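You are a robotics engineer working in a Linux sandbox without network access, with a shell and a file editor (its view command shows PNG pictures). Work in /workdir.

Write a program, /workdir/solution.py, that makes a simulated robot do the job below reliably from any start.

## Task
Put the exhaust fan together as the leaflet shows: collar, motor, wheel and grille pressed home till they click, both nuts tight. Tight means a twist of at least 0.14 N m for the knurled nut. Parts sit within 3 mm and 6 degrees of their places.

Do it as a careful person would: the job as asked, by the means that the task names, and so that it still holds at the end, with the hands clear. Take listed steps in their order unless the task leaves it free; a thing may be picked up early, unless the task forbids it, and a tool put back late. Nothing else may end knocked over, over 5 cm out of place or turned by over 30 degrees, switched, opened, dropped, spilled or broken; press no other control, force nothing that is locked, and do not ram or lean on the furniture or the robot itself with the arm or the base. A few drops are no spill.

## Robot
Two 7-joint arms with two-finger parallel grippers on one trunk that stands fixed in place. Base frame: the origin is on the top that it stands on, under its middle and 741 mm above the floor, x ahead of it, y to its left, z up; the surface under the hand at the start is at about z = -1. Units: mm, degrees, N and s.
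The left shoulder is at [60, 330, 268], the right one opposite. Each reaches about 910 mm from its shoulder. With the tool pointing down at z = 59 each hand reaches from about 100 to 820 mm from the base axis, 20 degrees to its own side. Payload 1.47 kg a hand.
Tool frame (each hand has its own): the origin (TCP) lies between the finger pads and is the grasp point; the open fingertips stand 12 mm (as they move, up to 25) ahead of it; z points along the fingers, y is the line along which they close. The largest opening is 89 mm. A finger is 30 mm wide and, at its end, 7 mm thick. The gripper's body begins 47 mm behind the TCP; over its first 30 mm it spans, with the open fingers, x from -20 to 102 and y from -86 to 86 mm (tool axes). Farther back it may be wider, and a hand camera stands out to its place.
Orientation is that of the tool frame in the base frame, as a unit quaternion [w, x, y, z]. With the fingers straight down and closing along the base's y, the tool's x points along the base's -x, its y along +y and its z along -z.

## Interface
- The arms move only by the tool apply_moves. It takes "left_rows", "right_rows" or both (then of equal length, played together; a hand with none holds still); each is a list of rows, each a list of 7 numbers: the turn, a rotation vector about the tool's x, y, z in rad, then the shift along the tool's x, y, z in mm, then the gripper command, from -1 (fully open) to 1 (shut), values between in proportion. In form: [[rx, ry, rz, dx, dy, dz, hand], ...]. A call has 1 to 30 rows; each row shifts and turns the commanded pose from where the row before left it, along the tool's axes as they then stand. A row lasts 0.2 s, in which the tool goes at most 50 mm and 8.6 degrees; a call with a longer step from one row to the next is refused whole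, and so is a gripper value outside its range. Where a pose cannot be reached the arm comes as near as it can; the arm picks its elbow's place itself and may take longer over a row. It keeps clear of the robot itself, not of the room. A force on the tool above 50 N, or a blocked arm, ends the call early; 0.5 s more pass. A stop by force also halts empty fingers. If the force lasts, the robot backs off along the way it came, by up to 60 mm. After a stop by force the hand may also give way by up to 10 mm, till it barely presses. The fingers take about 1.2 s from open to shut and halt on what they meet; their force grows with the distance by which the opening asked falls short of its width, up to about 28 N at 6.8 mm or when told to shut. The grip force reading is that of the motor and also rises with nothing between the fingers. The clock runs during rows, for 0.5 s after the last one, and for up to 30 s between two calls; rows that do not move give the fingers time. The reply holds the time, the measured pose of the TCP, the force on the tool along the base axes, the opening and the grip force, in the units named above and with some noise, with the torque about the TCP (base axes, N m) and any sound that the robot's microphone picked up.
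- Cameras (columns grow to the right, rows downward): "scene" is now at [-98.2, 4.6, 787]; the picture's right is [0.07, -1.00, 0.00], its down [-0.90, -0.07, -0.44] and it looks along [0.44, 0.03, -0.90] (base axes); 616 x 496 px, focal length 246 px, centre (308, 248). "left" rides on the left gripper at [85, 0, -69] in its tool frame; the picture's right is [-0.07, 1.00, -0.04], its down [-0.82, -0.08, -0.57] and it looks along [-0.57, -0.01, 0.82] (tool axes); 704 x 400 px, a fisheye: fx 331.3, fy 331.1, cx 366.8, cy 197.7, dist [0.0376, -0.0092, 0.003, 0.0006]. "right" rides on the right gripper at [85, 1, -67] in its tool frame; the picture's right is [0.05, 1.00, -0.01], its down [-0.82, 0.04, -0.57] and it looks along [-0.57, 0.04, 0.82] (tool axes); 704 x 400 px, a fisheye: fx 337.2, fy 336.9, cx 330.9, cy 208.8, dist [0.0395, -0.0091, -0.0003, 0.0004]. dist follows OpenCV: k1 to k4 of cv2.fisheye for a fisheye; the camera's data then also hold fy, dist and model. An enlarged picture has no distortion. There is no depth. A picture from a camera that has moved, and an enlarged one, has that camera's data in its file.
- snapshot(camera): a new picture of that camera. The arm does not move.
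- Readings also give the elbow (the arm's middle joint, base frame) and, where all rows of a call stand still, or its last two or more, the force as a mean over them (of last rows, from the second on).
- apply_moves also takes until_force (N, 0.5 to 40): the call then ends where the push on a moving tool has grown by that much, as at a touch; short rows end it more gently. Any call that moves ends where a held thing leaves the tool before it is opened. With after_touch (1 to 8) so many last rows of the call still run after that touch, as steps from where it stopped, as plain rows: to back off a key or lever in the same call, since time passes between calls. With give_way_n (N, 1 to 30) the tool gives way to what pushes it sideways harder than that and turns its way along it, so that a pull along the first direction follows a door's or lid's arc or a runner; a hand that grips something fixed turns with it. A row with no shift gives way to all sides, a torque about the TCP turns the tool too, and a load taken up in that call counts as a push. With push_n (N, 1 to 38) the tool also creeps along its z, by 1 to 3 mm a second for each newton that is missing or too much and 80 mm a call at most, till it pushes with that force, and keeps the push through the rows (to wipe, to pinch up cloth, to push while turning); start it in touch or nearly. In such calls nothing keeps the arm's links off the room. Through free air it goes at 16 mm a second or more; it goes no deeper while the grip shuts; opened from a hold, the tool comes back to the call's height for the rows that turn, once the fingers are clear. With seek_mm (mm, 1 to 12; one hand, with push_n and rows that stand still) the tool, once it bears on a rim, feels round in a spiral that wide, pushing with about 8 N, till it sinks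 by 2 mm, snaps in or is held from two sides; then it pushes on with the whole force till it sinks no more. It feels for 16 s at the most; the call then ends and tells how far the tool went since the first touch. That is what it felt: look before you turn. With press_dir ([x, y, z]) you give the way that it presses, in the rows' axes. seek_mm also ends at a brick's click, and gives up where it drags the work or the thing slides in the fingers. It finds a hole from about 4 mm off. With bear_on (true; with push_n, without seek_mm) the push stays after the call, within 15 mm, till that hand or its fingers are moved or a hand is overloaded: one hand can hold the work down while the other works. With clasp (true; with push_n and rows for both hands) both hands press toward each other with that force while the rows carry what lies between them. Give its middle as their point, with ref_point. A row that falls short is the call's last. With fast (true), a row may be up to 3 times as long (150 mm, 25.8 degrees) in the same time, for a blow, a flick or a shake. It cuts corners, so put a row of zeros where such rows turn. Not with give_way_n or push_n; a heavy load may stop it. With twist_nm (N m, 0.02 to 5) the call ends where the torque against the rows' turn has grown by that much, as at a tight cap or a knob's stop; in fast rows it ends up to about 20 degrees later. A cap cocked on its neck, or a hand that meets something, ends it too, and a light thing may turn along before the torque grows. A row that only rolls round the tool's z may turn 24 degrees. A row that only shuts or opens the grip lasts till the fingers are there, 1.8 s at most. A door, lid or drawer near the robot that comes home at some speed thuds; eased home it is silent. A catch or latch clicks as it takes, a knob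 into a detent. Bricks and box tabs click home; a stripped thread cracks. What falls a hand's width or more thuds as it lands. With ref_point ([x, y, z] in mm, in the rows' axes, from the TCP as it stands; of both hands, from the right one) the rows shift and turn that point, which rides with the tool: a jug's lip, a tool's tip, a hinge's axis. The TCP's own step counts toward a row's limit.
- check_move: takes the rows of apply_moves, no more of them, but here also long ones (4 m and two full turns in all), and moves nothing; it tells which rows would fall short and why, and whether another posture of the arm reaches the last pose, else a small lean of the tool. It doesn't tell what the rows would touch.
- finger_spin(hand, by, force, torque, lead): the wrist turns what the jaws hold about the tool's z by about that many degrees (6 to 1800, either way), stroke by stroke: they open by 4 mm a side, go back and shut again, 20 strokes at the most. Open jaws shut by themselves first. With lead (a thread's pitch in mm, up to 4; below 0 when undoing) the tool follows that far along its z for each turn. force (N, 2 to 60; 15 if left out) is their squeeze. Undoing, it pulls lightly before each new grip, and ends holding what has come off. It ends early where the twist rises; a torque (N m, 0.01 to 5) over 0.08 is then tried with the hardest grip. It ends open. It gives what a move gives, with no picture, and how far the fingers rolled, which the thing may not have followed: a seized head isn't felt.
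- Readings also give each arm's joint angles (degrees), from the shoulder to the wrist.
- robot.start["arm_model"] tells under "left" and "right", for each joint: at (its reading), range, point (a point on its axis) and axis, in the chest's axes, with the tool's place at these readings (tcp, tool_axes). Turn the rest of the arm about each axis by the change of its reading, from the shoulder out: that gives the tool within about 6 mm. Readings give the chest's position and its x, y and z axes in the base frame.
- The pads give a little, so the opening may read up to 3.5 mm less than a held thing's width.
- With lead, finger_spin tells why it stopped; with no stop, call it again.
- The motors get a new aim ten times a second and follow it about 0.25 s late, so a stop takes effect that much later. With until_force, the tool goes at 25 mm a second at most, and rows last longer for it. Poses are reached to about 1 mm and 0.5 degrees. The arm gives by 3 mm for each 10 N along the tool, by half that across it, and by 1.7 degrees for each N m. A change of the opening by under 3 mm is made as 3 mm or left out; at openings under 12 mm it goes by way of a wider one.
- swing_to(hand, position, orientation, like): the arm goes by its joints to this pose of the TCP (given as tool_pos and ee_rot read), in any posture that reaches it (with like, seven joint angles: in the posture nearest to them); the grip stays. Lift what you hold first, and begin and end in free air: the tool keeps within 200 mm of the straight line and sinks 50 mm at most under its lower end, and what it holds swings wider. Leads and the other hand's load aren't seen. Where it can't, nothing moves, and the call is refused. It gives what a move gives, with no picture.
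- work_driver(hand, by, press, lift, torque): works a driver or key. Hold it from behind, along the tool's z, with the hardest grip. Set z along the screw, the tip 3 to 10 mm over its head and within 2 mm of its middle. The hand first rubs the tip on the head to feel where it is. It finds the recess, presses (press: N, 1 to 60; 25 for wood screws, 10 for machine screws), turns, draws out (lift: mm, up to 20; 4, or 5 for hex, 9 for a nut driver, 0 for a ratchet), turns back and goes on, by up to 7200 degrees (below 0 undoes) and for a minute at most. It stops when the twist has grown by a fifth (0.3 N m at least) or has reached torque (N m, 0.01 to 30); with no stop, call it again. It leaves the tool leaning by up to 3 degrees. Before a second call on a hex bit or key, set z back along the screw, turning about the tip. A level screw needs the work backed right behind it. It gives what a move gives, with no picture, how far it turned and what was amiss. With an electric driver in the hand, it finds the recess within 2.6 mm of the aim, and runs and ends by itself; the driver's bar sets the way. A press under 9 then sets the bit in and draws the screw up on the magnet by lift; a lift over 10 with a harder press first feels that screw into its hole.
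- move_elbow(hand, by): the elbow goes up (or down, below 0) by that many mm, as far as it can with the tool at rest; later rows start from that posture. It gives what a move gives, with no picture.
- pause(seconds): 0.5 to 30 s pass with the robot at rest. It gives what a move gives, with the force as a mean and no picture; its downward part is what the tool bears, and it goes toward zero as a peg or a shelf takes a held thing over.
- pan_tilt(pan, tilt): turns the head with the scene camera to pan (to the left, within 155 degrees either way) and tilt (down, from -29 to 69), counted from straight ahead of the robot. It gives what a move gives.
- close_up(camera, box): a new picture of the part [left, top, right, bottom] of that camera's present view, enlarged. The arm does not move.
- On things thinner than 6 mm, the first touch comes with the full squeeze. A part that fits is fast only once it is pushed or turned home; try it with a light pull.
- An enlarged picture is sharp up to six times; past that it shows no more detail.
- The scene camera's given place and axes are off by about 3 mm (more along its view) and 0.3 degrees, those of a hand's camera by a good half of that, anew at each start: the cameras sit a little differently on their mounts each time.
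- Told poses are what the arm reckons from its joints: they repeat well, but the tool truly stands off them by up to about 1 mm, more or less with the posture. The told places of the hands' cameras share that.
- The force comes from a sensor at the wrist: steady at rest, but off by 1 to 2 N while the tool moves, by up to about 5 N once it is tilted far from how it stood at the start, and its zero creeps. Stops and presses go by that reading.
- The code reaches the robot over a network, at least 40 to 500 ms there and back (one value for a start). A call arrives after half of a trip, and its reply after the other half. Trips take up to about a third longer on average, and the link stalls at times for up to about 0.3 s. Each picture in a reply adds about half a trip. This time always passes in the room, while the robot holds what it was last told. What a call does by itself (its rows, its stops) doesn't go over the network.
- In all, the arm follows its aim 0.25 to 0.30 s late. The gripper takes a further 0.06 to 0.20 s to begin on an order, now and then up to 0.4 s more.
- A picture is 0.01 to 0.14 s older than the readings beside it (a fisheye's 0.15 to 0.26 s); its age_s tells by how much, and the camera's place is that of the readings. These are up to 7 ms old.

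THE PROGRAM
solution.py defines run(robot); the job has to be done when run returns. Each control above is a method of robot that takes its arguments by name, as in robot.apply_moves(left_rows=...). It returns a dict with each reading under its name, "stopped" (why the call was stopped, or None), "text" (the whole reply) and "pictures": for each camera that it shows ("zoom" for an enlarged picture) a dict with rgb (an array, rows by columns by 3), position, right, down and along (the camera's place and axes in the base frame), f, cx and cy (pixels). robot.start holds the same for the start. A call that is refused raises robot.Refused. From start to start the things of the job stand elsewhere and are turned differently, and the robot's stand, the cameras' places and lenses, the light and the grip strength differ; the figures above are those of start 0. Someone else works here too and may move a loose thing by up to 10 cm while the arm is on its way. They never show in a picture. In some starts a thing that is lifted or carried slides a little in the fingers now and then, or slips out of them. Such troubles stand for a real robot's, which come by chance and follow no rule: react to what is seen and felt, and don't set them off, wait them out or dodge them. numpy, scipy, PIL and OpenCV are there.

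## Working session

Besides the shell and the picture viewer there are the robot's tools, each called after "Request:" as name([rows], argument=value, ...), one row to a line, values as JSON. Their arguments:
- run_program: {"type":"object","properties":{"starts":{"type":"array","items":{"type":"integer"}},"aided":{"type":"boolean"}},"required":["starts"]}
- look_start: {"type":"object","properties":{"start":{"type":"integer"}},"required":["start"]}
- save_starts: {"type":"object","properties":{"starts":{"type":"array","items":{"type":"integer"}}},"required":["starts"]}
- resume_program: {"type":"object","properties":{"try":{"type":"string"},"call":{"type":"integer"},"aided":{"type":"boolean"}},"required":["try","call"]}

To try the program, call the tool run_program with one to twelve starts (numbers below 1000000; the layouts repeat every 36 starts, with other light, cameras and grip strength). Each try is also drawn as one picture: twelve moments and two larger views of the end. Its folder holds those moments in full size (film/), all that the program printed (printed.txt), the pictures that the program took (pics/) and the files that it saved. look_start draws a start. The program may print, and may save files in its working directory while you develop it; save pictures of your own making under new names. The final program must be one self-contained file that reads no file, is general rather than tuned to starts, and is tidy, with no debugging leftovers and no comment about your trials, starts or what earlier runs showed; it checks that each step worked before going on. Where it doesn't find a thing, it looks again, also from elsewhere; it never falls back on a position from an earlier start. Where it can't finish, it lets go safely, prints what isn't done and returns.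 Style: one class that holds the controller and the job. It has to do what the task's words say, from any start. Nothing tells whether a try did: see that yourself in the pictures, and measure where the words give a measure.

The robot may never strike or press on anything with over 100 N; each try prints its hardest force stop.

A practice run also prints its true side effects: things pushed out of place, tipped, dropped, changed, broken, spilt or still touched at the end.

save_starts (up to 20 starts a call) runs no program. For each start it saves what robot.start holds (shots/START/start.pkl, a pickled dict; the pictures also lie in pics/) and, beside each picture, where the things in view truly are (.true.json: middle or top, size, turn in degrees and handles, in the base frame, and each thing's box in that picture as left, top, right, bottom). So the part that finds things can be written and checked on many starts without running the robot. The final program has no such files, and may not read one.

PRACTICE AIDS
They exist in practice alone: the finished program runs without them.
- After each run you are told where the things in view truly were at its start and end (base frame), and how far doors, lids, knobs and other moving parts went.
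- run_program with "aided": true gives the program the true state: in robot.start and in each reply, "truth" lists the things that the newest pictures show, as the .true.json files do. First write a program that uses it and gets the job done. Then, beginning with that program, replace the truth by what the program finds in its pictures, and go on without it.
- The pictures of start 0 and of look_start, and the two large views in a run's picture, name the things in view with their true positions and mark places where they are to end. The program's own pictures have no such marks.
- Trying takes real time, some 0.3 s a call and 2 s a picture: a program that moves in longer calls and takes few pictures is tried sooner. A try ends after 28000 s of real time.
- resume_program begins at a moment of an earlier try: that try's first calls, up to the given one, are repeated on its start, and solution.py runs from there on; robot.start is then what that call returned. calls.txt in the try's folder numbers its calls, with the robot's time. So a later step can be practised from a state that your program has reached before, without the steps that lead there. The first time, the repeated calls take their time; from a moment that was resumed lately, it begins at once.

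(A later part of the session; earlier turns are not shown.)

```bash
cd /workdir && ls && wc -l src/* dev/*.py && cat build.sh
```

```text
__pycache__
build.sh
dev
mont.py
pics
runs
shots
solution.py
src
start0
v
   211 src/a_geometry.py
   149 src/b_parts.py
   271 src/c_vision.py
   206 src/d_arm.py
   736 src/e_job.py
     4 src/f_run.py
   109 dev/base0.py
    54 dev/dev.py
  1573 dev/lib.py
     7 dev/m1.py
    34 dev/m2.py
    26 dev/m3.py
    26 dev/m4.py
    25 dev/m5.py
    11 dev/m6.py
    61 dev/measure.py
    44 dev/offline.py
     6 dev/t1.py
     7 dev/t2.py
    15 dev/t3.py
    11 dev/t4.py
    13 dev/t5.py
    28 dev/t6.py
    12 dev/t7.py
    29 dev/t_arm.py
    14 dev/t_mat.py
    24 dev/t_plan.py
    35 dev/t_survey.py
    16 dev/x1.py
    19 dev/x2.py
     8 dev/x3.py
     6 dev/x4.py
    46 dev/x5.py
  3836 total
#!/bin/bash
# build.sh            -> final;  build.sh tail.py [state.pkl] -> dev
cd /workdir
if [ -z "$1" ]; then cat src/[a-f]_*.py | python3 dev/strip.py > solution.py; exit; fi
cat src/[a-e]_*.py dev/dev.py > solution.py
if [ -n "$2" ]; then echo "SAVED = '$(base64 -w0 $2)'" >> solution.py; fi
cat $1 >> solution.py
python3 -m py_compile solution.py
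```

```bash
cd /workdir && cat src/a_*.py src/b_*.py
```

```text
"""Assembles the exhaust fan: collar, flap, motor, wheel, inlet plate, two nuts, grille.

Lengths are in mm, angles in degrees, poses are 4 x 4 matrices in the base frame.
"""
import contextlib
import functools
import itertools
from types import SimpleNamespace

import cv2
import numpy as np
from scipy.optimize import least_squares
from scipy.spatial.transform import Rotation

UP = np.array([0.0, 0.0, 1.0])


# ---------------------------------------------------------------- poses

def shift(x=0.0, y=0.0, z=0.0):
    pose = np.eye(4)
    pose[:3, 3] = x, y, z
    return pose


def turn(axis, degrees):
    i = 'xyz'.index(axis)
    j, k = (i + 1) % 3, (i + 2) % 3
    pose = np.eye(4)
    pose[j, j] = pose[k, k] = np.cos(np.radians(degrees))
    pose[k, j] = np.sin(np.radians(degrees))
    pose[j, k] = -pose[k, j]
    return pose


def inverse(pose):
    back = np.eye(4)
    back[:3, :3] = pose[:3, :3].T
    back[:3, 3] = -pose[:3, :3].T @ pose[:3, 3]
    return back


def apply(pose, points):
    return np.asarray(points, float) @ pose[:3, :3].T + pose[:3, 3]


def from_step(step):
    """The pose of a step (shift x, y, z, then rotation vector in degrees)."""
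    pose = shift(*step[:3])
    pose[:3, :3] = Rotation.from_rotvec(step[3:], degrees=True).as_matrix()
    return pose


def to_step(pose):
    return np.r_[pose[:3, 3], Rotation.from_matrix(pose[:3, :3]).as_rotvec(degrees=True)]


def apart(a, b):
    """Distance and angle between two poses."""
    step = to_step(inverse(a) @ b)
    return norm(step[:3]), norm(step[3:])


def between(a, b, share):
    return a @ from_step(share * to_step(inverse(a) @ b))


def raised(pose, by=70.0):
    return shift(z=by) @ pose


def drawn_back(pose, by=70.0):
    return pose @ shift(z=-by)


def norm(vectors):
    return np.linalg.norm(vectors, axis=-1)


def heading(vector):
    return np.degrees(np.arctan2(vector[1], vector[0]))


def wrap(degrees):
    return (degrees + 180.0) % 360.0 - 180.0


def lean(axis):
    """Angle between an axis and the vertical."""
    return np.degrees(np.arccos(np.clip(axis[2], -1, 1)))


# ---------------------------------------------------------------- shapes

def box(x, y, z):
    """A block; each extent is (from, to), or one number for as much to either side."""
    low, high = np.array([e if np.ndim(e) else (-e, e) for e in (x, y, z)], float).T
    return SimpleNamespace(low=np.minimum(low, high), high=np.maximum(low, high), axis=None)


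def tube(outer, span, inner=0.0, at=(0.0, 0.0), axis=2):
    """A cylinder or tube along one of the part's axes."""
    across = [i for i in range(3) if i != axis]
    low, high = np.zeros(3), np.zeros(3)
    low[across], high[across] = np.subtract(at, outer), np.add(at, outer)
    low[axis], high[axis] = span
    return SimpleNamespace(low=low, high=high, axis=axis, across=across, at=np.array(at, float),
                           outer=outer, inner=inner)


def moved(solid, offset):
    twin = SimpleNamespace(**{**vars(solid), 'low': solid.low + offset, 'high': solid.high + offset})
    if solid.axis is not None:
        twin.at = solid.at + offset[solid.across]
    return twin


def distance(solids, points):
    """Signed distance from each point to the nearest of the solids."""
    nearest = np.full(points.shape[:-1], np.inf)
    for s in solids:
        out = np.maximum(s.low - points, points - s.high)
        if s.axis is not None:
            radius = norm(points[..., s.across] - s.at)
            wall = np.maximum(radius - s.outer, s.inner - radius) if s.inner else radius - s.outer
            out = np.stack([out[..., s.axis], wall], -1)
        nearest = np.minimum(nearest, norm(np.maximum(out, 0)) + np.minimum(out.max(-1), 0))
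    return nearest


def hidden(solids, points, eye, skin=0.12):
    """Which points have one of the solids between them and the eye."""
    ray = eye - points
    ray = np.where(np.abs(ray) < 1e-9, 1e-9, ray)
    blocked = np.zeros(len(points), bool)

    def in_circle(s, radius):
        start, way = points[:, s.across] - s.at, ray[:, s.across]
        a, b, c = (way * way).sum(1), (start * way).sum(1), (start * start).sum(1) - radius ** 2
        root = np.sqrt(np.maximum(b * b - a * c, 0))
        return (-b - root) / a, (-b + root) / a

    for s in solids:
        if (s.high - s.low).min() <= 2 * skin:
            continue
        a, b = (s.low + skin - points) / ray, (s.high - skin - points) / ray
        enter, leave = np.maximum(np.minimum(a, b).max(1), 0), np.minimum(np.maximum(a, b).min(1), 1)
        solid = True
        if s.axis is not None:
            a, b = in_circle(s, s.outer - skin)
            enter, leave = np.maximum(enter, a), np.minimum(leave, b)
            if s.inner:
                a, b = in_circle(s, s.inner + skin)
                solid = (enter < a) | (leave > b)
        blocked |= (leave > enter) & solid
    return blocked


def creases(solids, spacing):
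    """Points on the edges of a body and the edges' directions there."""
    points, along, sideways, drawn = [], [], [], []
    axes = np.eye(3)

    def add(p, direction, side, flat):
        points.append(p)
        along.append(np.broadcast_to(direction, p.shape))
        sideways.append(np.broadcast_to(side, p.shape))
        drawn.append(np.full(len(p), flat))

    for s in solids:
        size = s.high - s.low
        if s.axis is None:
            for i in np.flatnonzero(size >= spacing):
                j, k = (i + 1) % 3, (i + 2) % 3
                count = int(size[i] / spacing)
                for u, v in itertools.product({s.low[j], s.high[j]}, {s.low[k], s.high[k]}):
                    run = s.low[i] + (np.arange(count) + 0.5) / count * size[i]
                    add(np.outer(run, axes[i]) + u * axes[j] + v * axes[k], axes[i], axes[j], size.min() == 0)
            continue
        u, v = axes[s.across]
        for radius, level in itertools.product({s.inner, s.outer} - {0}, {s.low[s.axis], s.high[s.axis]}):
            angle = np.linspace(0, 2 * np.pi, max(16, int(2 * np.pi * radius / spacing)), endpoint=False)[:, None]
            radial = np.cos(angle) * u + np.sin(angle) * v
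            add(radius * radial + s.at @ [u, v] + level * axes[s.axis], np.cross(axes[s.axis], radial), radial,
                size.min() == 0)
    points, along, sideways, drawn = map(np.concatenate, (points, along, sideways, drawn))
    third = np.cross(along, sideways)
    filled = sum(distance(solids, points + 0.2 * (a * sideways + b * third)) < 0
                 for a in (-1, 1) for b in (-1, 1))
    real = drawn | (filled % 2 == 1)
    return points[real], along[real]


def outlines(solids, eye, spacing):
    """Points on the lines where round solids turn away from the eye, and their directions."""
    points, along = [np.zeros((0, 3))], [np.zeros((0, 3))]
    for s in solids:
        if s.axis is None:
            continue
        toward = eye[s.across] - s.at
        count = int((s.high - s.low)[s.axis] / spacing)
        if norm(toward) <= s.outer or count < 2:
            continue
        for side in (-1, 1):
            angle = np.arctan2(toward[1], toward[0]) + side * np.arccos(s.outer / norm(toward))
            line = np.zeros((count, 3))
            line[:, s.across] = s.at + s.outer * np.array([np.cos(angle), np.sin(angle)])
            line[:, s.axis] = np.linspace(s.low[s.axis], s.high[s.axis], 2 * count + 1)[1::2]
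            points.append(line)
            along.append(np.tile(np.eye(3)[s.axis], (count, 1)))
    return np.concatenate(points), np.concatenate(along)


# ---------------------------------------------------------------- the things of the job

def skin_points(solids, spacing):
    """Points all over the outside of the solids."""
    clouds = []
    for s in solids:
        ticks = [np.linspace(a, b, int(np.ceil((b - a) / spacing)) + 1) for a, b in zip(s.low, s.high)]
        grid = np.stack(np.meshgrid(*ticks), -1).reshape(-1, 3)
        grid = grid[((grid == s.low) | (grid == s.high)).any(1)]
        if s.axis is not None:
            radial = grid[:, s.across] - s.at
            grid[:, s.across] = s.at + radial * s.outer / np.maximum(norm(radial), s.outer)[:, None]
        clouds.append(grid)
    return np.concatenate(clouds)


def shape(solids, spacing, repeat=360, rests=(), marks=(), hull=None, light=(-9, 9), warmth=(-9, 9)):
    """What a thing looks like and how it can lie.

    repeat is the turn about z after which it looks the same (0: round), rests are its other ways of
    lying, hull is the room it takes, light and warmth bound its log brightness and log red-to-blue
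    ratio against the mat.
    """
    hull = hull or solids
    skin = skin_points(hull, 6 * spacing)
    standing = []
    for rest in (np.eye(4), *rests):
        low, high = apply(rest, skin).min(0), apply(rest, skin).max(0)
        standing.append(shift(*-(low + high)[:2] / 2, -low[2]) @ rest)
    points, along = creases([*solids, *marks], spacing)
    middle = (skin.min(0) + skin.max(0)) / 2
    return SimpleNamespace(solids=solids, hull=hull, skin=skin, points=points, along=along, spacing=spacing,
                           repeat=repeat, rests=standing, middle=middle, radius=norm(skin - middle).max(),
                           light=light, warmth=warmth)


SIDES = (-1, 1)
STUD = 79.0
SHAPES = {
    'housing': shape(
        [box(95, 95, (0, 3)), box((-95, -92), 95, (0, 95)), box((92, 95), 32, (0, 12)), box((92, 95), 32, (72, 95)),
         box((95, 103.5), 49, (0, 2.5)), tube(30.7, (3, 13), 27.3)]
        + [solid for s in SIDES for solid in (
            box(92, (92 * s, 95 * s), (0, 95)), box((92, 95), (32 * s, 95 * s), (0, 95)),
            box((95, 103.5), (45.7 * s, 49.1 * s), (0, 59)), box((100.2, 103.5), (40.5 * s, 45.7 * s), (0, 59)),
            box((68.2 * s, 92 * s), 12.9, (92, 95)), tube(3, (95, 106.5), at=(STUD * s, 0)))],
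        3.0, light=(-1.0, 1.2), warmth=(0.0, 0.8)),
    'collar': shape(
        [box((0, 19.6), 38.9, (0, 78)), box((24.4, 46), 38.9, (0, 78)), box((19.6, 24.4), 34.8, (0, 4)),
         box((38.2, 45.8), 17.9, (78, 99.7)), tube(37.9, (46, 68), 34.3, at=(0, 39), axis=0)]
        + [solid for s in SIDES for solid in (
            box((19.6, 24.4), (34.8 * s, 38.9 * s), (0, 78)), box((0, 3.8), (38.9 * s, 45 * s), (0, 78)))],
        1.5, rests=[turn('y', -90), turn('y', 90), turn('y', -150)] + [turn('y', 6) @ turn('x', 90 * s) for s in SIDES],
        light=(-3, -0.1), warmth=(-0.1, 0.7)),
    'flap': shape(
        [box(1.5, 34, (0, 66)), box(4.8, 37.8, (66.2, 69.8)), box(3.8, 15.8, (69.8, 87.8))],
        1.5, 180, rests=[turn('y', 87)], warmth=(0.6, 9)),
    'block': shape(
        [box(24.8, 39.8, (0, 8))] + [box((2.3 * s, 14 * s), 39.8, (8, 35.6)) for s in SIDES],
        2.0, 180, warmth=(0.4, 9)),
    'motor': shape(
        [tube(26.5, (0, 29)), tube(7, (30, 34)), tube(4, (34, 54.5))],
        1.0, 0, rests=[turn('y', 90), turn('y', 131)],
        marks=[tube(radius, (z, z)) for radius, z in ((26.8, 13.6), (26.8, 23.7), (25.6, 30), (2.5, 56))],
        light=(-2.5, 0.25), warmth=(0.08, 1.2)),
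    'wheel': shape(
        [tube(56, (0, 2)), tube(56, (37, 40), 47), tube(12, (2, 45.5))],
        2.0, 0, rests=[turn('y', 90), turn('y', 172)], hull=[tube(56, (0, 2)), tube(56, (0, 40), 45), tube(12, (2, 46))],
        light=(-0.7, 1.5), warmth=(0.15, 1.2)),
    'plate': shape(
        [box(95, 95, (0, 2)), tube(45.8, (2, 7), 41.6), box(8, 44, (2, 7)), box(6.7, 19.7, (7, 22.4))],
        2.5, 180, marks=[tube(3.85, (2, 2), at=(STUD * s, 0)) for s in SIDES],
        light=(-0.4, 1.5), warmth=(0.03, 0.8)),
    'nut': shape(
        [tube(11.5, (0, 17), 3.3)],
        0.8, 0, rests=[turn('y', 90)], warmth=(-9, -0.22)),
    'grille': shape(
        [box(99.8, 99.8, (0, 38)), tube(18, (38, 55))],
        3.0, 90, marks=[louvre for s in SIDES for c in range(32, 87, 9) for louvre in (
            box((c * s - 2, c * s + 2), c - 7, (38, 38)), box(c - 7, (c * s - 2, c * s + 2), (38, 38)))],
        light=(-0.2, 1.8), warmth=(0.03, 0.9)),
    'leaflet': shape(
        [box(210, (0, 297), (-4, 0))],
        6.0, rests=[turn('x', 60)],
        marks=[box(202, (v, v), (0, 0)) for v in (8, 95, 181, 268)] + [box(0, (8, 268), (0, 0))]
        + [box((101 * s, 101 * s), (95, 268), (0, 0)) for s in SIDES],
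        light=(-0.2, 1.8), warmth=(0.03, 0.9)),
}
LEAFLET_STAND = [box(212, (-2, 196), (0, 8))] + [box(212, (25 * i, 160), (0, 44 * i)) for i in range(1, 7)]


def shape_of(name):
    return SHAPES[name.split()[0]]


@functools.cache
def assembly(fitted):
    """The housing with the parts that are in it, each given as (name, place)."""
    housing = SHAPES['housing']
    added = [moved(solid, np.array(place)) for name, place in fitted for solid in shape_of(name).solids]
    return shape(housing.solids + added, housing.spacing, light=housing.light, warmth=housing.warmth)


def likenesses(part, step):
    """The turns that leave a part looking the same."""
    return np.array([turn('z', angle) for angle in range(0, 360, part.repeat or step)])


def seat(places, entry, loose, clear, top, clicks=False):
    """Where a part goes in the housing.

    Counted up from its place, it enters its guide at entry, comes to rest by itself at loose and may pass
    sideways at clear. top is its spot to press on.
    """
    return SimpleNamespace(places=places, entry=entry, loose=loose, clear=clear, top=top, clicks=clicks)


NUT_SEAT = seat([(STUD * s, 0, 97) for s in SIDES], 10, 6, 40, (0, 0, 17))
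SEATS = {
    'collar': seat([(95.7, 0, 2.5)], 57.5, 3, 115, (11, 0, 78), clicks=True),
    'flap': seat([(117.7, 0, 14.3)], 66, 0, 105, (0, 0, 88)),
    'motor': seat([(0, 0, 3.3)], 10, 2, 120, (0, 0, 56), clicks=True),
    'wheel': seat([(0, 0, 38)], 21, 2, 85, (0, 0, 46), clicks=True),
    'plate': seat([(0, 0, 95)], 12, 0, 35, (0, 0, 23)),
    'nut 1': NUT_SEAT,
    'nut 2': NUT_SEAT,
    'grille': seat([(0, 0, 89.5)], 7.5, 1.5, 50, (0, 0, 56), clicks=True),
}


def handle(point, width, axis='z', angles=(0,)):
    """A place to grip: the jaws close through the point, along the part's y turned by one of the angles."""
    return SimpleNamespace(frames=[shift(*point) @ turn(axis, angle) for angle in angles], width=width)


# The first handle of a part holds it best.
HANDLES = {
    'collar': [handle((42, 0, 93), 7.6, angles=(90, 270)), handle((31, 0, 56), 77.8, angles=(0, 180)),
               handle((26, 0, 22), 77.8, angles=(0, 180)), handle((60, 0, 39), 75.8, 'x', (45, 135, 225, 315))]
    + [handle((14, 24 * s, 39), 78, 'x', (90, 270)) for s in SIDES],
    'flap': [handle((0, 0, 81), 7.6, angles=(90,)), handle((0, 0, 80), 31.6), handle((0, 0, 68), 75.6)],
    'motor': [handle((0, 0, 48), 8), handle((0, 0, 20), 53)],
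    'wheel': [handle((0, 0, 38), 24)],
    'plate': [handle((0, 0, 17.5), 13.4, angles=(90,)), handle((0, 0, 17.5), 39.4)],
    'nut': [handle((0, 0, 11), 23)],
    'grille': [handle((0, 0, 48.5), 36, angles=range(0, 90, 15))],
}
```

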